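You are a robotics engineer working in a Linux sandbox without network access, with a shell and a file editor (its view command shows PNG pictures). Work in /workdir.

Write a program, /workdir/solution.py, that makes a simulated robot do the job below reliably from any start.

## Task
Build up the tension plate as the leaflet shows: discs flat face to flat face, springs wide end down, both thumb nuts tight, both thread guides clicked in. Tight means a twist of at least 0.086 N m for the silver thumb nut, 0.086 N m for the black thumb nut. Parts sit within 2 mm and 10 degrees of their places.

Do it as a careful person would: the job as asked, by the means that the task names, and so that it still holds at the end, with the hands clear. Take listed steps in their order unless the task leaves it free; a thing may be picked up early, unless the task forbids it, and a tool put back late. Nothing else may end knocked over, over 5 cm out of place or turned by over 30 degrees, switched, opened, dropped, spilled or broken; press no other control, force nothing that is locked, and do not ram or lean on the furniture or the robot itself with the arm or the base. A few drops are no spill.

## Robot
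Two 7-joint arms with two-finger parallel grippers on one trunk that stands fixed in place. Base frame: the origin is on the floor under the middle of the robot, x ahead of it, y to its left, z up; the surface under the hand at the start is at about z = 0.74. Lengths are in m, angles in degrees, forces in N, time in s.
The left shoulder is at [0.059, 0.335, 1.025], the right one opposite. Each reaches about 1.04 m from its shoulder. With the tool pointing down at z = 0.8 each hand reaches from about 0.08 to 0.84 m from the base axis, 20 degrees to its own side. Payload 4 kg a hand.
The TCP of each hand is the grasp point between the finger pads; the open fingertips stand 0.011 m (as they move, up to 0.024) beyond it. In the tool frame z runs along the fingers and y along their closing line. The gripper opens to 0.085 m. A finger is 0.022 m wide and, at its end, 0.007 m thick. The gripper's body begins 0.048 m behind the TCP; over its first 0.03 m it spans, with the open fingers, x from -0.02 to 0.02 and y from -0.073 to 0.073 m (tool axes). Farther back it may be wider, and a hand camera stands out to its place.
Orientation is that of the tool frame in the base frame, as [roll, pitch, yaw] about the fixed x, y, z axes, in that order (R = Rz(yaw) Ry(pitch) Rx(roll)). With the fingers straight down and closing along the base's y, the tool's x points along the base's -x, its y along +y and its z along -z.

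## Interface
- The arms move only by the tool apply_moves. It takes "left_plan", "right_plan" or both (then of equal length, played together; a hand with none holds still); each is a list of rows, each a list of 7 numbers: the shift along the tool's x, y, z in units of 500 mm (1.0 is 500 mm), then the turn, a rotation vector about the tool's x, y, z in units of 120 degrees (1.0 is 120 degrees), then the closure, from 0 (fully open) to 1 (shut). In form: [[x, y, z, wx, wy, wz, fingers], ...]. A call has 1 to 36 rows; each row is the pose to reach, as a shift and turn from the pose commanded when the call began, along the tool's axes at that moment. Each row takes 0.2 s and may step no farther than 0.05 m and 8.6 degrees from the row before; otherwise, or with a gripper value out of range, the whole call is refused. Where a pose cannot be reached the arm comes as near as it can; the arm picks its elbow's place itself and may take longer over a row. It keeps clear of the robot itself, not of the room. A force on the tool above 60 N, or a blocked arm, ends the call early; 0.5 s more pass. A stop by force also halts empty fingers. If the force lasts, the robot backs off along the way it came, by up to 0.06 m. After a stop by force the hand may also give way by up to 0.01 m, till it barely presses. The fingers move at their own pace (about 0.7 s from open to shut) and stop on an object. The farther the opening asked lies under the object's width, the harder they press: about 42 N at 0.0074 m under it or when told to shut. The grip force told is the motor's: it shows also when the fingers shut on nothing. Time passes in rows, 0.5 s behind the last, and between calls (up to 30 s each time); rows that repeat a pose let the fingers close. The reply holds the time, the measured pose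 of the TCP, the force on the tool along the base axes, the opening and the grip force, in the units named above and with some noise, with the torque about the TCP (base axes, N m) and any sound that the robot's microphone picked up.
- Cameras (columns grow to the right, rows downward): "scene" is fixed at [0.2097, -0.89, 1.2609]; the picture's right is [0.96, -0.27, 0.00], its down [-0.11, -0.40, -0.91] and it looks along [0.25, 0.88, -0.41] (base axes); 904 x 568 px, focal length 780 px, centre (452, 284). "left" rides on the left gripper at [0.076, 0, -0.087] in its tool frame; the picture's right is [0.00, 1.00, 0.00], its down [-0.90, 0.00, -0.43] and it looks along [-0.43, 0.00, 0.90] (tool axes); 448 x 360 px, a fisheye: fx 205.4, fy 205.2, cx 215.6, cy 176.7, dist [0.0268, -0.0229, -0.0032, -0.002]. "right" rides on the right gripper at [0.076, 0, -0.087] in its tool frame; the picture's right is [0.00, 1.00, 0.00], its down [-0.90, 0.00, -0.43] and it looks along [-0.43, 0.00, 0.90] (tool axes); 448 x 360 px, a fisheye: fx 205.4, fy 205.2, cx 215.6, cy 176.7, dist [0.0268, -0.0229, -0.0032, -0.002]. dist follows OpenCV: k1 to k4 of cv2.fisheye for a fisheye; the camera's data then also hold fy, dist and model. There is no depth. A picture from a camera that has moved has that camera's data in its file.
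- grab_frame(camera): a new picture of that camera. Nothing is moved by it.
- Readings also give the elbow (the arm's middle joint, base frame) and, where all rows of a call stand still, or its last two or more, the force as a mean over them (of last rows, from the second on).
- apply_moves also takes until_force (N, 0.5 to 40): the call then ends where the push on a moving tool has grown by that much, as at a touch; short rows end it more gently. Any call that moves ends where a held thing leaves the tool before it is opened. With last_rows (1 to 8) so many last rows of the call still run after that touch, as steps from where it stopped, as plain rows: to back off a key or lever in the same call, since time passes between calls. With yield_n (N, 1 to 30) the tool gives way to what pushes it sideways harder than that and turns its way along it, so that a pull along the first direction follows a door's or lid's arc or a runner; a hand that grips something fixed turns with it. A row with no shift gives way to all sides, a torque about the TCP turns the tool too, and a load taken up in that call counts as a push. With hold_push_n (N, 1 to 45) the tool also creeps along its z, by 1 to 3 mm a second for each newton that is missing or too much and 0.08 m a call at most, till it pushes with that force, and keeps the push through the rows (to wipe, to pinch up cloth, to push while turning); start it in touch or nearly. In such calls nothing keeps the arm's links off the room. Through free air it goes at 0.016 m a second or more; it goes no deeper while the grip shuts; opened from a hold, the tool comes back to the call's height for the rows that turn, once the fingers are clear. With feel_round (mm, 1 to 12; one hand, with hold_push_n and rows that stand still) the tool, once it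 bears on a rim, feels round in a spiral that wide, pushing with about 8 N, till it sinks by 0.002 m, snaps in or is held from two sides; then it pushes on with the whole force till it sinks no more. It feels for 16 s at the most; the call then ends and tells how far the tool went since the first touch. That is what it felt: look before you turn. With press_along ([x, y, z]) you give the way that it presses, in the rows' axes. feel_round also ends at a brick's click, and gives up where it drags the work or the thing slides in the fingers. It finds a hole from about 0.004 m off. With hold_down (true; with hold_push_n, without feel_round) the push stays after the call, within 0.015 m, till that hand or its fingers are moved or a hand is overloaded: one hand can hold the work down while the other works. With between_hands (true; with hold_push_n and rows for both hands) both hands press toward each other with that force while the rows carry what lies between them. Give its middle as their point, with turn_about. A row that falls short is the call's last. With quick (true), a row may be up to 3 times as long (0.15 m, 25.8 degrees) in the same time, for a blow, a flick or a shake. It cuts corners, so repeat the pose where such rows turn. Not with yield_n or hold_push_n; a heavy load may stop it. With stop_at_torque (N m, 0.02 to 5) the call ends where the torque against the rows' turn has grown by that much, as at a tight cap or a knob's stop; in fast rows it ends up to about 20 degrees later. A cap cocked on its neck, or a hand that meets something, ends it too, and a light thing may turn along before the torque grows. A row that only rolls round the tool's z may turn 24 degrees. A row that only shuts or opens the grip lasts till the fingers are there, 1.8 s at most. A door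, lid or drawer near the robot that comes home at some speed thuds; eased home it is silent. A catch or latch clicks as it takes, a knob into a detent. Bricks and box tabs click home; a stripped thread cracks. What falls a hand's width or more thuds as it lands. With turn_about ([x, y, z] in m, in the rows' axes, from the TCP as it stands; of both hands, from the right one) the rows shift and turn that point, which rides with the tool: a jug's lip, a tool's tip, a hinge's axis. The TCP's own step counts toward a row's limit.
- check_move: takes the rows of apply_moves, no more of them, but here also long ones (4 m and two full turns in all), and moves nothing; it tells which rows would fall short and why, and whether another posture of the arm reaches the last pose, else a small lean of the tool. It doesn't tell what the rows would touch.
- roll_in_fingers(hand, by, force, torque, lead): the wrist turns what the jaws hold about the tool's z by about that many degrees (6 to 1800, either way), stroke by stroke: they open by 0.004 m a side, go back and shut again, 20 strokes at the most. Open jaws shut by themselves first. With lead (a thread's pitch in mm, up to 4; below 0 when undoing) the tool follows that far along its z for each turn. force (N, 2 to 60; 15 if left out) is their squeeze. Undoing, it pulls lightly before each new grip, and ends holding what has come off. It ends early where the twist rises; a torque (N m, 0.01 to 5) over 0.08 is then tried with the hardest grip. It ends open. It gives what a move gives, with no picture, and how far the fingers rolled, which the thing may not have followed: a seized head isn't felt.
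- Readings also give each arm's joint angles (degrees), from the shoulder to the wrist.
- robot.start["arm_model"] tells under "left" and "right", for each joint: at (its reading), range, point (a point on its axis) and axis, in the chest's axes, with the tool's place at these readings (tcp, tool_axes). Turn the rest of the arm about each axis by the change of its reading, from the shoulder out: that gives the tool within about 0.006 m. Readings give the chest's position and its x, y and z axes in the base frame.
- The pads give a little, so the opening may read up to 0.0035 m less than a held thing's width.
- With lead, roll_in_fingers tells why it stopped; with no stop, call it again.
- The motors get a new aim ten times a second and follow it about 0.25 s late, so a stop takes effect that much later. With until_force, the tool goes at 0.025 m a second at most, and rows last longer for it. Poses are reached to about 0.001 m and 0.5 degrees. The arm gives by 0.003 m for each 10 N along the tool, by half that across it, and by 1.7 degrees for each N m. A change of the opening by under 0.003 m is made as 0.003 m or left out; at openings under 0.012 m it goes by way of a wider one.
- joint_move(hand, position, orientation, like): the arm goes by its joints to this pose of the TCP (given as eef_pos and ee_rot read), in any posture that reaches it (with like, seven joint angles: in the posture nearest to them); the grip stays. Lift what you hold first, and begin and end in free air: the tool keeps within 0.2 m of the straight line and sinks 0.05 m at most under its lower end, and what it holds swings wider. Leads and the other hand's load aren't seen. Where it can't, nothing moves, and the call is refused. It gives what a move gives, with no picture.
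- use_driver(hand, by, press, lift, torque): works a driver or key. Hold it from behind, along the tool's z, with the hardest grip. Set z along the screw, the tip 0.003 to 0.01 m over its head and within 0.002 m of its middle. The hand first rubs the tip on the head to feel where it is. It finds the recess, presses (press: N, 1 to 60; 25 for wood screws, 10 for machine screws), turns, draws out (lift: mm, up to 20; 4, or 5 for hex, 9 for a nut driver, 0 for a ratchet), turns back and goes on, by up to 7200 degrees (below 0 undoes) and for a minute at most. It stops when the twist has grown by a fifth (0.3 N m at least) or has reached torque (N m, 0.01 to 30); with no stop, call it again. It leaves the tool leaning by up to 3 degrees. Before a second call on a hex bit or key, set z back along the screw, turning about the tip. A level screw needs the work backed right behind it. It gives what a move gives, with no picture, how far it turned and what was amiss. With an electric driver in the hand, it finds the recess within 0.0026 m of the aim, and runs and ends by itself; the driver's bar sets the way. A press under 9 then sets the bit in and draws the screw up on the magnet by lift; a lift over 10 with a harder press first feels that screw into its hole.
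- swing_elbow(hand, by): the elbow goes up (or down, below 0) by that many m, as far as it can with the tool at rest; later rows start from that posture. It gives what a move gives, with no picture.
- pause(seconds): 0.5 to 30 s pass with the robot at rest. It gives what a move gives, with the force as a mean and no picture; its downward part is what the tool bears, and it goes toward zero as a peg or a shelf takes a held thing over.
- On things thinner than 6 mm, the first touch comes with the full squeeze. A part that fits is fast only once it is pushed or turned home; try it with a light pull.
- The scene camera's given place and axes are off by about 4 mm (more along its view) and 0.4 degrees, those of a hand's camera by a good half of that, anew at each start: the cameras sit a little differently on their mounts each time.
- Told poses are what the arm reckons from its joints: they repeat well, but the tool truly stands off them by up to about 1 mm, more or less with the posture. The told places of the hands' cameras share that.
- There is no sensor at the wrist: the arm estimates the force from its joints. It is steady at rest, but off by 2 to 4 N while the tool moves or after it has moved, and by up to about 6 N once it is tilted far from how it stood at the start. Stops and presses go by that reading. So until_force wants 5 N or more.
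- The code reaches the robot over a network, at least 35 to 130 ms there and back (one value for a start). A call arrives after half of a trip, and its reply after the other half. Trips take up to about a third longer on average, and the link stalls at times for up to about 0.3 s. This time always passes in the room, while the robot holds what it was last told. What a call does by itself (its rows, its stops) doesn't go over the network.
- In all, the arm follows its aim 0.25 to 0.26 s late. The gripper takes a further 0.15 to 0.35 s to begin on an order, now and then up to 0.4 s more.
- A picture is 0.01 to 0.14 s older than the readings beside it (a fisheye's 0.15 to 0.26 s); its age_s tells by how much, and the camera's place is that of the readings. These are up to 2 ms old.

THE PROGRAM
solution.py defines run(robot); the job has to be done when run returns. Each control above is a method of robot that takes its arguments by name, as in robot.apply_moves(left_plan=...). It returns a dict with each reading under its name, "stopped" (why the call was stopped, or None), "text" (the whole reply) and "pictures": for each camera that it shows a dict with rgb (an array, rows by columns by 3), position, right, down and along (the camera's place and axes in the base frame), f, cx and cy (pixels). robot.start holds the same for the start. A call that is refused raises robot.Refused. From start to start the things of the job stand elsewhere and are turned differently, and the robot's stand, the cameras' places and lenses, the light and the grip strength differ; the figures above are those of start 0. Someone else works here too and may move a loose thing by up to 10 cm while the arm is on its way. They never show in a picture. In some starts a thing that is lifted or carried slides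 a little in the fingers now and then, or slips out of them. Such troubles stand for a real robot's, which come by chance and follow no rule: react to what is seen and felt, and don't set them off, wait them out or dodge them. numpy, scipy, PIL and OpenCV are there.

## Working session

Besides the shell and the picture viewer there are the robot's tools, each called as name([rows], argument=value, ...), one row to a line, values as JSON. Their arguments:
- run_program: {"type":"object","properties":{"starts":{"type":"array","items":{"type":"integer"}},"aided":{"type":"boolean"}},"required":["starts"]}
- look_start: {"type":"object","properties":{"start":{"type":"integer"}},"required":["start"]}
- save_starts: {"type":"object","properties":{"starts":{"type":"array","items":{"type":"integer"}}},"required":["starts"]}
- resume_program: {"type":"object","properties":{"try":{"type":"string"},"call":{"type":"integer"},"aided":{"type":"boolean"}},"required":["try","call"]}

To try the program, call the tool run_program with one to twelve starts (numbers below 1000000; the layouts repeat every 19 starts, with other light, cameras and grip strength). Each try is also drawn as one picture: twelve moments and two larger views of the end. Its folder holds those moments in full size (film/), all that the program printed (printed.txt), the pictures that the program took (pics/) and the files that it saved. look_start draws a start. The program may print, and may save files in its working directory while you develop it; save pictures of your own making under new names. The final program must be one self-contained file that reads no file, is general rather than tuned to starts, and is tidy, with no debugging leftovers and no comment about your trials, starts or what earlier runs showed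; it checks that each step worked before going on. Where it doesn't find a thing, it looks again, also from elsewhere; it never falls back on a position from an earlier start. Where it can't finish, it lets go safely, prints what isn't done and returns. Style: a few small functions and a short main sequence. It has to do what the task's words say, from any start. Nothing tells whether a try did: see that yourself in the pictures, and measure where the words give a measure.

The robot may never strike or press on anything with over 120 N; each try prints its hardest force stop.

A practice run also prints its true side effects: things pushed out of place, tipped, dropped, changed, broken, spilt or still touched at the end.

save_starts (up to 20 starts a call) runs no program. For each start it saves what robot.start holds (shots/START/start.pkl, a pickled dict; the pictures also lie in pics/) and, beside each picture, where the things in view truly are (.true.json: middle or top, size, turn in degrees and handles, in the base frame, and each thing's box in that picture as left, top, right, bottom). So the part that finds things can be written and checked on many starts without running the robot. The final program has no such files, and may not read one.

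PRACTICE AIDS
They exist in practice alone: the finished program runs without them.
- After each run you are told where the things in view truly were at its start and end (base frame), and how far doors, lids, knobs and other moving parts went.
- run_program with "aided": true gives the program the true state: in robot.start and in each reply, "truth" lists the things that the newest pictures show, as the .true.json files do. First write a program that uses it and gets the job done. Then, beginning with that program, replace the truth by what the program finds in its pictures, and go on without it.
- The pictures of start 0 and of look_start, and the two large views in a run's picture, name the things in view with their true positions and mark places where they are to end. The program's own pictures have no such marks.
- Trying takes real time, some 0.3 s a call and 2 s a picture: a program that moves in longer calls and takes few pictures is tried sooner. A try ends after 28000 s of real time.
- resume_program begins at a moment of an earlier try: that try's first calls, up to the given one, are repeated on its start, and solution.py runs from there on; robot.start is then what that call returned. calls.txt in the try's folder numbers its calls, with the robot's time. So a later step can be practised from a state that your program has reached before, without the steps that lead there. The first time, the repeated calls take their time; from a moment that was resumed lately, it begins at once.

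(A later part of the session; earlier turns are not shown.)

```bash
cd /workdir && sed -n 400,1012p solution.py | head -c 29500
```

```text
# ---------------------------------------------------------------- the plate, the boards and the leaflet

PLATE_TOP = 34.0
WALL = 210
LEAFLET_LEAN = about("y", 14)
PEGS, PEG_TOP = grid([-30], [84, 28, -28, -84], [22]), 26
BOLTS = grid([-35, 35], [-74, 74], [10.5])


@dataclass(frozen=True)
class Post:
    """A post, a peg or a hole, with the height of its mouth and its thread's pitch."""
    name: str
    x: float
    y: float
    top: float
    pitch: float = 0.0


MAIN, PRE = Post("main post", 0, -33, 82, 1.0), Post("pre-tension post", 0, 33, 68, 0.8)
RIGHT_HOLE, LEFT_HOLE = Post("right hole", 0, -82, PLATE_TOP), Post("left hole", 0, 82, PLATE_TOP)


def contrast(views, images, frames, inside, outside):
    """For each frame (x, y, yaw): how much higher the images are at a pattern's inside points than outside."""
    angles = np.radians(frames[:, 2:])
    total = np.zeros(len(frames))
    for view, image in zip(views, images):
        means, shares = [], []
        for x, y, z in (inside.T, outside.T):
            points = np.stack([frames[:, :1] + x * np.cos(angles) - y * np.sin(angles),
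                               frames[:, 1:2] + x * np.sin(angles) + y * np.cos(angles), z + 0 * angles], -1)
            value, shown = np.moveaxis(view.sample(np.dstack([image * view.free, view.free]), points), -1, 0)
            means.append(value.sum(1) / (shown.sum(1) + 1e-6))
            shares.append(shown.mean(1))
        total += (means[0] - means[1]) * np.minimum(*shares)
    return total / len(views)


def fit_pattern(name, views, images, ranges, inside, outside):
    """The frame within the ranges of x, y and yaw where a pattern shows best, sought on ever finer grids."""
    frames, step = grid(*ranges), np.array([r[1] - r[0] for r in ranges], float)
    for _ in range(6):
        scores = np.concatenate([contrast(views, images, frames[i:i + 4000], inside, outside)
                                 for i in range(0, len(frames), 4000)])
        best, step = frames[scores.argmax()], step / 2
        frames = best + grid(*[range(-2, 3)] * 3) * step
    if scores.max() < 0.1:
        raise Trouble(f"the {name} was not found")
    return Frame.flat(*best)


def darkness(view):
    return np.clip(-2 * view.tone[..., 0] - 0.6, 0, 1)


def find_plate(views):
    """The plate, by the dark ledge of its base between the light table and the light top."""
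    along = np.linspace(-81, 81, 12)
    around = np.vstack([grid([-51], along, [0]), grid([-24], along, [34]), grid([-42, -38, -34, -30], [-91, 91], [0])])
    ranges = range(-140, 200, 4), range(-240, 240, 8), range(-10, 11, 5)
    return fit_pattern("plate", views, [darkness(v) for v in views], ranges, grid([-42, -37, -32], along, [8]), around)


def find_hole(view, place, reach):
    """The middle of the small dark hole near a place on the plate's top, or None."""
    steps = np.arange(-reach - 5, reach + 5, 0.25)
    points = (place + grid(steps, steps, [0])).reshape(len(steps), len(steps), 3)
    patch = view.sample(view.rgb, points).mean(2)
    around = cv2.resize(ndimage.median_filter(patch[::4, ::4], 11), patch.shape)
    inner = np.linalg.norm(points - place, axis=-1) < reach
    centre = points[inner][(blur(patch, 5) / (around + 1))[inner].argmin()]
    for _ in range(3):
        distance = np.linalg.norm(points - centre, axis=-1)
        rim = (distance > 3.8) & (distance < 5)
        level = np.median(patch[rim])
        weight = np.clip(0.85 * level - patch, 0, None) * (distance < 3.8) + 1e-9 * (distance < 1)
        centre = np.average(points.reshape(-1, 3), 0, weight.ravel())
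    clean = patch[rim].std() < 0.12 * level and patch[distance < 1].mean() < 0.7 * level
    return centre if clean and view.shows(points[rim]).all() else None


def fit_mount(hand, views, reach, table=None):
    """Sets the camera's mount and the hand's frame of the plate so that all views agree on the plate's two holes."""
    holes = grid([0], [RIGHT_HOLE.y, LEFT_HOLE.y], [PLATE_TOP])
    found = [(view, hole, find_hole(view, hole, reach)) for view in views for hole in holes]
    found = [(view, hole, view.project(centre)) for view, hole, centre in found if centre is not None]
    if len(found) < 6:
        raise Trouble("the plate's holes were not seen well enough")

    def adopt(x):
        hand.mount, hand.plate = x[:6], Frame.flat(*x[6:])
        for view in views:
            view.remount(hand.mount, hand.plate)

    def errors(x):
        adopt(x)
        return np.concatenate([view.project(hole) - pixel for view, hole, pixel in found]
                              + [x[:3] / 20, x[3:6] / 2, [2 * (x[9] - (table or x[9]))]])
    start = np.r_[hand.mount, hand.plate.origin[:2], 0, hand.plate.origin[2]]
    adopt(optimize.least_squares(errors, start, loss="soft_l1", f_scale=0.3).x)
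    hand.take_up()


def calibrate(hand):
    """Looks at the plate from all sides and touches its top, to learn where it is for this arm; gives the views."""
    hand.other.park()
    views = []
    for x, y, z, yaw, tilt in ((-40, 0, 140, 0, 0), (-10, 45, 115, 0, 0), (-10, -45, 115, 0, 0),
                               (0, 0, 125, 0, 25), (-60, 0, 120, 45, 0), (-60, 0, 130, 135, 0),
                               (-60, 0, 125, 180, 0), (-40, 0, 125, 180, -25), (-30, 0, 130, 90, 0)):
        hand.follow([Pose(np.array([x, y * hand.side, z], float), yaw * hand.side, tilt)])
        views.append(hand.look())
    fit_mount(hand, views, 9)
    touch = Pose(UP * (PLATE_TOP + fingertip(0)), 90 * hand.side)
    hand.opening = 0
    hand.go(touch.moved(UP * 70), touch.moved(UP * 8))
    hand.lower(touch.moved(UP * -8))
    table = hand.plate.origin[2] + hand.tool.origin[2] - touch.place[2]
    hand.go(touch.moved(UP * 80))
    hand.fingers(FULL_OPEN)
    fit_mount(hand, views, 3, table if abs(table - hand.plate.origin[2]) < 3 else None)
    return views


def find_board(views, side):
    """A peg board, by the outline of its warm wood."""
    def outline(x, y):
        return np.vstack([grid([-x, x], np.linspace(-100, 100, 9), [10]), grid(np.linspace(-48, 48, 5), [-y, y], [10])])
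    wood = [np.clip(5 * (v.tone[..., 1] - v.tone[..., 2]) - 0.6, 0, 1) for v in views]
    ranges = range(-200, 130, 10), side * np.arange(60, 480, 12), range(-48, 49, 8)
    inside, outside = np.vstack([outline(56, 108), outline(50, 102)]), np.vstack([outline(60, 112), outline(66, 118)])
    return fit_pattern("peg board", views, wood, ranges, inside, outside)


def find_leaflet(views):
    """The foot of the leaning leaflet, by the two dark bars of its view from above."""
    def on_sheet(ups, alongs):
        return grid([0], alongs, ups) @ LEAFLET_LEAN.T
    bars = np.linspace(-163, -41, 8)
    paper = np.vstack([on_sheet([10, 34, 64, 89], bars), on_sheet([18, 21, 24, 74, 78, 81] * 2, [-174, -30])])
    ranges = range(50, 130, 4), range(-130, 130, 8), range(-12, 13, 3)
    return fit_pattern("leaflet", views, [darkness(v) for v in views], ranges, on_sheet([18, 24, 74, 81], bars), paper)


class Bench:
    """The things on the table that a hand has to keep clear of."""

    def __init__(self, boards, leaflet):
        self.parts = []
        self.top = Box((-28, -97, 26), (28, 97, PLATE_TOP))
        self.floors = [Box((-45, -85, -9), (45, 85, 8)), Box((-18, -60, -9), (18, 60, 32))]
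        self.floors += [Box((-58, -110, -9), (58, 110, 10), board) for board in boards]
        self.leaflet = Box((-1, -213, -99), (200, 213, 310), Frame(leaflet.origin, leaflet.axes @ LEAFLET_LEAN))
        self.borders = np.vstack([box.borders for box in (self.top, self.leaflet, *self.floors)]
                                 + [bolt + np.stack([ring(4.6, 0), np.roll(ring(4.6, 0), 1, 0)], 1) for bolt in BOLTS])
        self.pegs = np.vstack([board.outer(PEGS) for board in boards])
        self.pillars = [(0, post.y, 4.5, post.top) for post in (MAIN, PRE)] + [(x, y, 4.5, z) for x, y, z in BOLTS]
        self.pillars += [(x, y, 7, PEG_TOP) for x, y, _ in [*self.pegs, *(b.outer([30, -28, 0]) for b in boards)]]
        self.relief = np.zeros((800, 1400), np.float32)
        for box in self.floors:
            corners = box.frame.outer((np.array(box.high) - 2.5) * [[1, 1, 0], [1, -1, 0], [-1, -1, 0], [-1, 1, 0]])
            cv2.fillPoly(self.relief, [np.int32(corners[:, 1::-1] + [700.5, 400.5])], box.high[2])
        for x, y, _ in self.pegs:
            cv2.circle(self.relief, (round(y) + 700, round(x) + 400), 5, 20, -1)

    def forget(self, part):
        self.parts = [other for other in self.parts if not other.overlaps(part)]

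    def height(self, points):
        """The height of what bears a thing at these points, leaving out the plate's overhanging top."""
        rows, columns = (points[..., 0] + 400.5).astype(int), (points[..., 1] + 700.5).astype(int)
        return self.relief[rows.clip(0, 799), columns.clip(0, 1399)]

    def on_plate(self, places):
        return (np.abs(places[:, :2]) < self.top.high[:2]).all(1)

    def hides(self, points, eye):
        return np.any([box.hides(points, eye) for box in (self.top, self.leaflet, *self.floors)], 0)

    def gap(self, points, but=None):
        """How far each point is from the nearest thing, leaving out what stands at one place."""
        pillars = np.array(self.pillars + [part.pillar for part in self.parts])
        if but is not None:
            pillars = pillars[np.linalg.norm(pillars[:, :2] - but[:2], axis=1) > 7]
        aside = np.linalg.norm(points[:, None, :2] - pillars[:, :2], axis=2) - pillars[:, 2]
        return np.min([points[:, 2], WALL - points[:, 0], np.maximum(aside, points[:, 2:] - pillars[:, 3]).min(1),
                       *(box.gap(points) for box in (self.top, self.leaflet, *self.floors))], 0)


# ---------------------------------------------------------------- the parts and how they look

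STANDING, LYING, LEANING = range(3)


class Kind:
    """A round part, by the corners (radius, height) of its section and its tone against the table with a tolerance.

    The pads take it at the height of its waist, with their tips at best this deep beyond it.
    A knurled one shows ribs there.
    """

    def __init__(self, name, section, tone, spread, waist, depth, knurled=False, posture=STANDING):
        self.name, self.tone, self.spread = name, tone, spread
        self.depth, self.knurled, self.posture = depth, knurled, posture
        self.width, self.height = np.max(section, 0) * [2, 1]
        self.size = max(self.width, self.height)
        self.corners, self.waist = np.array(section) - [0, self.height / 2], waist - self.height / 2
        self.two_ended = set(map(tuple, self.corners)) != set(map(tuple, self.corners * [1, -1]))
        self.sides = np.roll(self.corners, -1, 0) - self.corners
        self.rims = np.vstack([ring(*corner) for corner in self.corners if corner[0]])
        filled = cv2.fillPoly(np.zeros((400, 200), np.uint8), [np.int32(self.corners * 10 + [0, 200])], 1)
        self.body = cv2.erode(filled, None)

    def holds(self, points):
        radius, height = np.hypot(points[..., 0], points[..., 1]), points[..., 2]
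        return lookup(self.body, np.stack([radius * 10, height * 10 + 200], -1)) > 0

    def outline(self, toward):
        """As seen from a direction in its xz plane: points on its edges, their directions, and how well each shows."""
        points, ways = [self.rims], [unit(np.cross(UP, self.rims))]
        for height in (-2, 3) if self.knurled else ():
            points.append(ring(self.width / 2, self.waist + height))
            ways.append(np.tile(UP * toward[0] ** 3, (len(points[-1]), 1)))
        for start, side in zip(self.corners, self.sides):
            cosine, count = side[0] * toward[2] / (side[1] * toward[0] + 1e-9), int(abs(side[1]) / 2.5)
            for sign in (-1, 1) if count and start[0] and abs(cosine) < 1 else ():
                spokes = np.array([[cosine, sign * np.sqrt(1 - cosine ** 2), 0], UP])
                points.append((start + (np.arange(count)[:, None] + 0.5) / count * side) @ spokes)
                ways.append(np.tile(unit(side @ spokes), (count, 1)))
        points, ways = np.vstack(points), np.vstack(ways)
        hidden = self.holds(points[:, None] + np.arange(0.5, 30, 0.5)[:, None] * toward).any(1)
        return points, ways, ~hidden * np.linalg.norm(np.cross(ways, toward), axis=1)

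    def skin(self, view):
        """Points spread over the face that it shows along a frame's z."""
        across = np.linspace(-0.5, 0.5, 13) * self.size
        rays = (grid(across, across, np.arange(20, -20, -0.25)) @ view.T).reshape(169, -1, 3)
        inside = self.holds(rays)
        hits = rays[np.arange(169), inside.argmax(1)][inside.any(1)]
        return 0.85 * hits[np.linspace(0, len(hits) - 1, 16).astype(int)]

    @cached_property
    def looks(self):
        """Tables of its outline and skin for every fifth degree between its axis and the line of sight."""
        views = [about("y", angle + 0.01) for angle in range(0, 181, 5)]
        outlines = [self.outline(view @ UP) for view in views]
        keep = min(max((weights > 0).sum() for *_, weights in outlines), min(len(weights) for *_, weights in outlines))
        rows = [[a[np.argsort(-outline[2])[:keep]] for a in outline] + [self.skin(view)]
                for outline, view in zip(outlines, views)]
        return [np.array(column, np.float32) for column in zip(*rows)]


def washer(bore, radius, height):
    return [(bore, 0), (radius, 0), (radius, height), (bore, height)]


def dish(bore, flat, radius):
    return [(bore, 0), (flat, 0), (radius, 4.1), (flat - 0.7, 2), (bore, 2)]


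def beehive(foot, head, height):
    return [(foot - 1.2, 0), (foot, 0), ((foot + head) / 2 + 0.6, height / 2), (head, height), (head - 1.2, height)]


def nut(bore, boss, radius):
    return [(bore, 0), (boss, 0), (boss, 5.3), (radius, 5.3), (radius, 17), (bore, 17)]


BLUE, RED = ((-0.85, -0.4, 0.5), (0.3, 0.12, 0.12)), ((-1, 1.05, -0.05), (0.3, 0.2, 0.12))
WHITE, BRASS = ((-0.15, 0.01, -0.01), (0.25, 0.05, 0.05)), ((-0.7, 0.2, -0.75), (0.3, 0.1, 0.2))
STEEL, WIRE = ((-0.25, -0.03, 0.03), (0.25, 0.06, 0.06)), ((-0.95, -0.04, 0.05), (0.27, 0.1, 0.1))
BLACK, CERAMIC = ((-1.25, -0.02, 0.04), (0.25, 0.06, 0.06)), ((-0.15, 0.01, -0.01), (0.35, 0.07, 0.07))

SPACER = Kind("blue spacer barrel", washer(3.4, 12, 10), *BLUE, 5, 3.5)
GUIDE_SECTION = [(0, 0), (2, 0), (2, 8), (6.5, 8), (6.5, 10.8), (4, 12.5), (6.5, 14.2), (6.5, 26), (0, 26)]
GUIDE = Kind("thread guide", GUIDE_SECTION, *CERAMIC, 20, 5, posture=LYING)
RED_FELT = Kind("red felt washer", washer(3.4, 10, 5), *RED, 2.5, 4.5)
WHITE_FELT = Kind("white felt washer", washer(2.9, 7.5, 5), *WHITE, 2.5, 4.5)
LARGE_DISC = Kind("large tension disc", dish(3.4, 12.2, 15.1), *STEEL, 3.8, 4.5)
SMALL_DISC = Kind("small tension disc", dish(2.9, 9.2, 11.5), *STEEL, 3.8, 4.5)
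LARGE_SEAT = Kind("large spring seat", washer(3.4, 10, 5), *BRASS, 2.5, 4.5)
SMALL_SEAT = Kind("small spring seat", washer(3.2, 7.5, 5.2), *BRASS, 2.5, 4.5)
LARGE_SPRING = Kind("large beehive spring", beehive(9.2, 6, 18), *WIRE, 4, 3)
SMALL_SPRING = Kind("small beehive spring", beehive(7.2, 4.9, 14), *WIRE, 4, 3)
BLACK_NUT = Kind("black thumb nut", nut(3.1, 7.2, 13.6), *BLACK, 10, 7)
SILVER_NUT = Kind("silver thumb nut", nut(2.6, 5.3, 10.4), *STEEL, 10, 7, knurled=True)
NUTS, DISCS = [BLACK_NUT, SILVER_NUT], [LARGE_DISC, SMALL_DISC]
ON_PEGS = [RED_FELT, LARGE_SEAT, SMALL_SEAT, LARGE_DISC, SMALL_DISC, WHITE_FELT]
SEARCH_ORDER = ON_PEGS + [SPACER, BLACK_NUT, LARGE_SPRING, SMALL_SPRING, SILVER_NUT, GUIDE]


@dataclass(eq=False)
class Part:
    """A part as it was seen: its middle, the way from its foot to its head, and how well the pictures bore it out."""
    kind: Kind
    centre: np.ndarray
    axis: np.ndarray
    score: float = 0.0

    @property
    def rims(self):
        return self.centre + self.kind.rims @ basis(self.axis)

    @cached_property
    def pillar(self):
        """An upright cylinder round it: x, y, radius and top."""
        radius = np.linalg.norm((self.rims - self.centre)[:, :2], axis=1).max() + 1
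        return (*self.centre[:2], radius, self.rims[:, 2].max())

    @property
    def spine(self):
        """Its middle and the middles of its ends, as seen from above."""
        return (self.centre + np.outer([-0.5, 0, 0.5], self.axis) * (self.kind.size - self.kind.width))[:, :2]

    def overlaps(self, other):
        apart = np.linalg.norm(self.spine[:, None] - other.spine, axis=2).min()
        return apart < 0.42 * (self.kind.width + other.kind.width)

    def into(self, frame):
        return replace(self, centre=frame.inner(self.centre), axis=self.axis @ frame.axes)

    def out_of(self, frame):
        return replace(self, centre=frame.outer(self.centre), axis=frame.axes @ self.axis)


def basis(axes, toward=(0.8, 0.6, 0.01)):
    """For each axis, the rows x, y, z of a frame with z along it and x as near as may be to a direction."""
    side = unit(np.cross(axes, toward))
    return np.stack([np.cross(side, axes), side, axes], -2)


def match(kind, views, bench, centres, axes):
    """How well the pictures show a kind in poses: for each of the axes, a row of centres that lie close together."""
    middle, edge, tone, total, seen = centres.mean(1), 0, 0, 20, 1e-6
    for view in views:
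        toward = unit(view.eye - middle)
        row = np.round(np.degrees(np.arccos(dot(toward, axes).clip(-1, 1))) / 5).astype(int)
        points, ways, weights, skin = (table[row] for table in kind.looks)
        frames = basis(axes, toward)
        points, skin = middle[:, None] + points @ frames, middle[:, None] + skin @ frames
        shown = weights * view.shows(points) * ~bench.hides(points, view.eye)
        pixels = view.project(points)
        u, v = np.moveaxis(unit(view.project(points + 0.1 * ways @ frames) - pixels), -1, 0)
        normals = np.float32(np.stack([v * v - u * u, -2 * u * v], -1) * shown[..., None])
        shifts = np.float32(view.project(centres) - view.project(middle)[:, None])[:, :, None]
        edges = lookup(view.edges(bench), np.float32(2 * pixels + 0.5)[:, None] + 2 * shifts)
        edge += np.einsum("nskc,nkc->ns", edges, normals) / 1000
        total += (0.7 * shown + 0.3 * weights).sum(1, keepdims=True)
        shown = np.float32(view.shows(skin) & ~bench.hides(skin, view.eye))
        tone += np.einsum("nskc,nk->nsc", lookup(view.tone, np.float32(view.project(skin))[:, None] + shifts), shown)
        seen += shown.sum(1)[:, None, None]
    off = (tone / seen - kind.tone) / kind.spread
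    off[..., 0] *= np.where(off[..., 0] < 0, 0.5, 1)  # a part in the shade looks darker
    astray = (centres[..., 0] > WALL - 25) | (bench.leaflet.gap(centres) < 0.3 * min(kind.width, kind.height))
    return edge / total - 0.04 * (off ** 2).sum(-1) - 0.35 * astray


def best_pose(kind, scores, centres, axes):
    n, s = np.unravel_index(scores.argmax(), scores.shape)
    return Part(kind, centres[n, s], axes[n], scores[n, s])


def resting(kind, bench, places, axes):
    """For each axis, the centres of a kind that is set down at the places."""
    rims = np.float32(kind.rims[::2] @ basis(axes))[:, None]
    lift = (bench.height(rims + np.float32(places)[:, None]) - rims[..., 2]).max(-1)
    return places * [1, 1, 0] + np.where(bench.on_plate(places), PLATE_TOP - rims[..., 2].min(-1), lift)[..., None] * UP


def directions(tilts, step):
    """Axes at each tilt from upright, all the way round and about a step apart."""
    def yaws(tilt):
        return np.linspace(0, 360, max(1, round(360 / step * np.sin(np.radians(tilt)))), endpoint=False)
    return np.array([about("z", yaw) @ about("y", tilt) @ UP for tilt in tilts for yaw in yaws(tilt)])


def axes_near(axis, posture, step):
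    """An axis and those a step from it, as far as a posture leaves it free: not, in heading, or in tilt too."""
    steps = grid(*[(-step, 0, step) if k < posture else (0,) for k in range(2)])
    return Rotation.from_rotvec(steps @ [UP, unit(np.cross(UP, axis))], degrees=True).apply(axis)


def refine(part, views, bench, posture, rounds):
    """The best pose at rest near a part's."""
    for level in range(rounds):
        axes = axes_near(part.axis, posture, 7 / 1.5 ** level)
        places = part.centre + grid(range(-2, 3), range(-2, 3), [0]) * 0.7 / 1.8 ** level
        centres = resting(part.kind, bench, places, axes)
        part = best_pose(part.kind, match(part.kind, views, bench, centres, axes), centres, axes)
    return part


def refine_aloft(part, views, bench):
    """The best pose near or above a part's, whatever may bear it there."""
    for level, heights in enumerate([range(-2, 10)] + [range(-3, 4)] * 4):
        axes = axes_near(part.axis, LEANING, 8 / 1.3 ** level)
        centres = np.tile(part.centre + grid(range(-4, 5), range(-4, 5), heights) * 2 / 1.9 ** level, (len(axes), 1, 1))
        part = best_pose(part.kind, match(part.kind, views, bench, centres, axes), centres, axes)
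    return part


def fit_part(kind, views, bench, near, reach, rounds, posture):
    """The best pose of a kind at rest near a place, in so many rounds of refining the most promising axes."""
    axes, seeds = {STANDING: (np.array([UP, -UP][:1 + kind.two_ended]), 2), LYING: (directions([90], 15), rounds + 1),
                   LEANING: (directions(range(0, 181 if kind.two_ended else 91, 18), 20), rounds + 2)}[posture]
    shifts = grid(*[np.arange(-(reach // 1.5), reach // 1.5 + 1) * 1.5] * 2, [0])
    centres = resting(kind, bench, near + shifts[np.linalg.norm(shifts, axis=1) <= reach], axes)
    scores = match(kind, views, bench, centres, axes)
    rough = [best_pose(kind, scores[[n]], centres[[n]], axes[[n]]) for n in np.argsort(-scores.max(1))[:seeds]]
    return max((refine(part, views, bench, posture, rounds) for part in rough), key=lambda part: part.score)


def fit_any(kind, views, bench, near, reach):
    """A guide on its side and anything else standing, unless the pictures clearly show it otherwise."""
    usual = fit_part(kind, views, bench, near, reach, 5, kind.posture)
    other = fit_part(kind, views, bench, near, reach, 4, LEANING)
    aloft = [refine_aloft(part, views, bench) for part in (usual, other)] if max(usual.score, other.score) < 0.5 else []
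    slant = np.degrees(abs(np.diff(np.arccos(np.clip([other.axis[2], usual.axis[2]], -1, 1)))[0]))
    other.score -= 1 if slant < 8 else 0.1 if slant < 30 else 0.04
    return max([usual, other] + [replace(part, score=part.score - 0.15) for part in aloft], key=lambda part: part.score)


def fit_on_post(step, views, bench):
    """The part of a step where it shows best on its post: at its place, unless it is clearly higher up."""
    def best(heights):
        centres = np.array([grid([-0.6, 0, 0.6], step.post.y + np.array([-0.6, 0, 0.6]), [z]) for z in heights])
        axes = np.tile(UP * step.sense, (len(heights), 1))
        return best_pose(step.kind, match(step.kind, views, bench, centres, axes), centres, axes)
    seated = best(step.height + np.arange(-1, 1.1, 0.5))
    higher = best(np.arange(step.height + 2.5, step.post.top + step.kind.height / 2 + 1, 0.7))
    return higher if higher.score > max(seated.score + 0.05, 0.2) else seated


def busy_spots(views, bench):
    """Places where edges of many directions meet, as they do at a part but not along a border."""
    places, total, weight = grid(np.arange(-214, WALL - 6, 2), np.arange(-580, 580, 2), [10]), 0, 1e-3
    places[bench.on_plate(places), 2] = PLATE_TOP + 5
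    for view in views:
        edges = cv2.resize(view.edges(bench), None, fx=0.5, fy=0.5, interpolation=cv2.INTER_AREA)
        edges = edges * view.free[..., None] / 1000
        strength = np.clip(np.linalg.norm(edges, axis=2) - 0.2, 0, None)
        mixed = blur(strength, 5) - np.linalg.norm(blur(unit(edges) * strength[..., None], 5), axis=2)
        share = unit(view.eye - places)[:, 2] ** 6
        near = share > 0.05
        share[~near] = 0
        share[near] *= view.shows(places[near]) & ~bench.leaflet.hides(places[near], view.eye)
        weight = weight + share
        share[near] *= view.sample(mixed, places[near])
        total = total + share
    busy, spots = total / weight, []
    places, busy = places[busy > 0.14], busy[busy > 0.14]
    while len(places):
        spots.append(places[busy.argmax()])
        far = np.linalg.norm(places - spots[-1], axis=1) > 13
        places, busy = places[far], busy[far]
    return spots


def best_views(views, bench, place):
    clear = [view for view in views if view.shows(place) and not bench.hides(place + 4 * UP, view.eye)]
    return sorted(clear, key=lambda view: np.linalg.norm(view.eye - place))[:4]


def distinct(parts):
    """The parts, best first, without those that overlap a better one."""
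    kept = []
    for part in sorted(parts, key=lambda part: -part.score):
        if not any(map(part.overlaps, kept)):
            kept.append(part)
    return kept


def sightings(kind, views, bench, spots, reach, posture):
    """Where among the spots the pictures may show a kind, best first."""
    seen = [(spot, best_views(views, bench, spot)) for spot in spots]
    rough = distinct(fit_part(kind, near, bench, spot, reach, 0, posture) for spot, near in seen if near)
    seen = [(part.centre, best_views(views, bench, part.centre) or views) for part in rough[:8] if part.score > 0]
    return distinct(fit_part(kind, near, bench, spot, 4, 3, posture) for spot, near in seen)

# ---------------------------------------------------------------- room for the hand, close looks and grips

LAYING_TILTS = -62, 30


def shell(low, high, spacing):
    """Points all over the outside of a block."""
    points = grid(*[np.linspace(a, b, int(np.ceil((b - a) / spacing)) + 1) for a, b in zip(low, high)])
    return points[(np.isclose(points, low) | np.isclose(points, high)).any(1)]


@cache
def hand_points(inner, outer):
    """Points on the hand in its tool frame, with the fingers anywhere between two openings."""
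    tip, a, b = fingertip(inner), inner / 2, outer / 2
    finger = np.vstack([shell((-10, a, tip - 1), (10, b + 7, tip), 5),
                        shell((-11, a, tip - 30), (11, b + 8.5, tip - 2), 6),
                        shell((-14, b, tip - 45), (14, b + 22, tip - 30), 12),
                        shell((-20, b, tip - 65), (20, min(b + 40, 75), tip - 45), 20),
                        shell((-20, 0, -85), (20, min(b + 56, 76), tip - 65), 20)])
    barrel = [ring(10, 0)[::2] * (4.3 if z > -250 else 6) + UP * z for z in range(-82, -380, -25)]
    return np.vstack([finger, finger * [1, -1, 1], *barrel, shell((-56, -21, -128), (-38, 21, -82), 20),
                      shell((40, -16, -120), (100, 16, -81), 16), shell((38, -48, -163), (71, 48, -135), 20)])


def room(bench, pose, inner, outer, but=None):
    """The least gap between the hand in a pose and the things around it."""
    return bench.gap(pose.frame.outer(hand_points(round(inner), round(outer))), but).min()


def travel(hand, bench, pose, opening):
    """Takes the empty hand to a pose with an opening, straight where there is room; tells whether it got there."""
    hand.get_ready()
    hand.held = None
    openings = sorted([hand.opening, opening])
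    straight = all(room(bench, p, *openings) > 6 for p in [hand.pose] + line(hand.pose, pose, 12))
    corners = [pose] if straight else detour(hand.pose, pose)
    if not straight and opening != hand.opening and not hand.follow(corners[:1]):
        return False
    hand.opening = opening
    return hand.follow(corners)


def lookouts(hand, bench, place):
    """Poses with room from which the camera sees a place, each with the way to the camera and its worth."""
    spots = place + np.vstack([ring(8, 0), ring(3, 4)])
    offsets = (76, 0, 0), (30, 65, 0), (30, -65, 0), (0, 0, 0), (110, 0, 0)
    for yaw, offset, back in product((90, 45, 135, 180, 0, 225), offsets, (0, 50)):
        foot = place * [1, 1, 0] + about("z", yaw * hand.side) @ offset - [back, 0, 0]
        poses = (Pose(foot + UP * height, yaw * hand.side) for height in (50, 75, 110, 150))
        pose = next((pose for pose in poses if room(bench, pose, FULL_OPEN, FULL_OPEN) > 12), None)
        if pose:
            eye = pose.frame.outer(CAMERA)
            x, y, _ = unit((place - eye) @ pose.frame.axes)
            if -0.6 < x < 0.35 and abs(y) < 0.6:
                worth = np.mean(~bench.hides(spots, eye)) ** 2 / np.linalg.norm(eye - place) * (1 - abs(yaw - 90) / 500)
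                yield pose, unit(eye - place), worth


def look_closely(hand, bench, place):
    """Four views of a place: near, unhidden and from different sides."""
    def gain(option):
        _, way, worth = option
        return worth * min([np.linalg.norm(way - other) + 0.1 for _, other, _ in chosen] + [0.55])
    options, chosen, views = list(lookouts(hand, bench, place)), [], []
    for _ in range(4 if options else 0):
        chosen.append(max(options, key=gain))
    hand.park()
    for pose, *_ in sorted(chosen, key=lambda option: abs(option[0].yaw - 45 * hand.side)):
        travel(hand, bench, pose, FULL_OPEN)
        views.append(hand.look())
    return views


@dataclass
class Grip:
    """How to take a part: the pose, the width it has there, the opening to come with, and the pose to come from.

    A disc is pinched where the fingertips have no room to reach past its rim.
    """
    pose: Pose
    width: float
    opening: float
    above: Pose
    pinched: bool


def way_out(bench, part, pos
```

```bash
cd /workdir && cmp solution.py runs/045_start1023/solution.py && echo "identical to the tested file"; grep -n -E "open\(|pickle|truth|LOG|KEEP|print\(" solution.py
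```

```text
identical to the tested file
1607:        print(f"Stopped, because {trouble}. Not done:", "; ".join(map(str, job.todo)))
```

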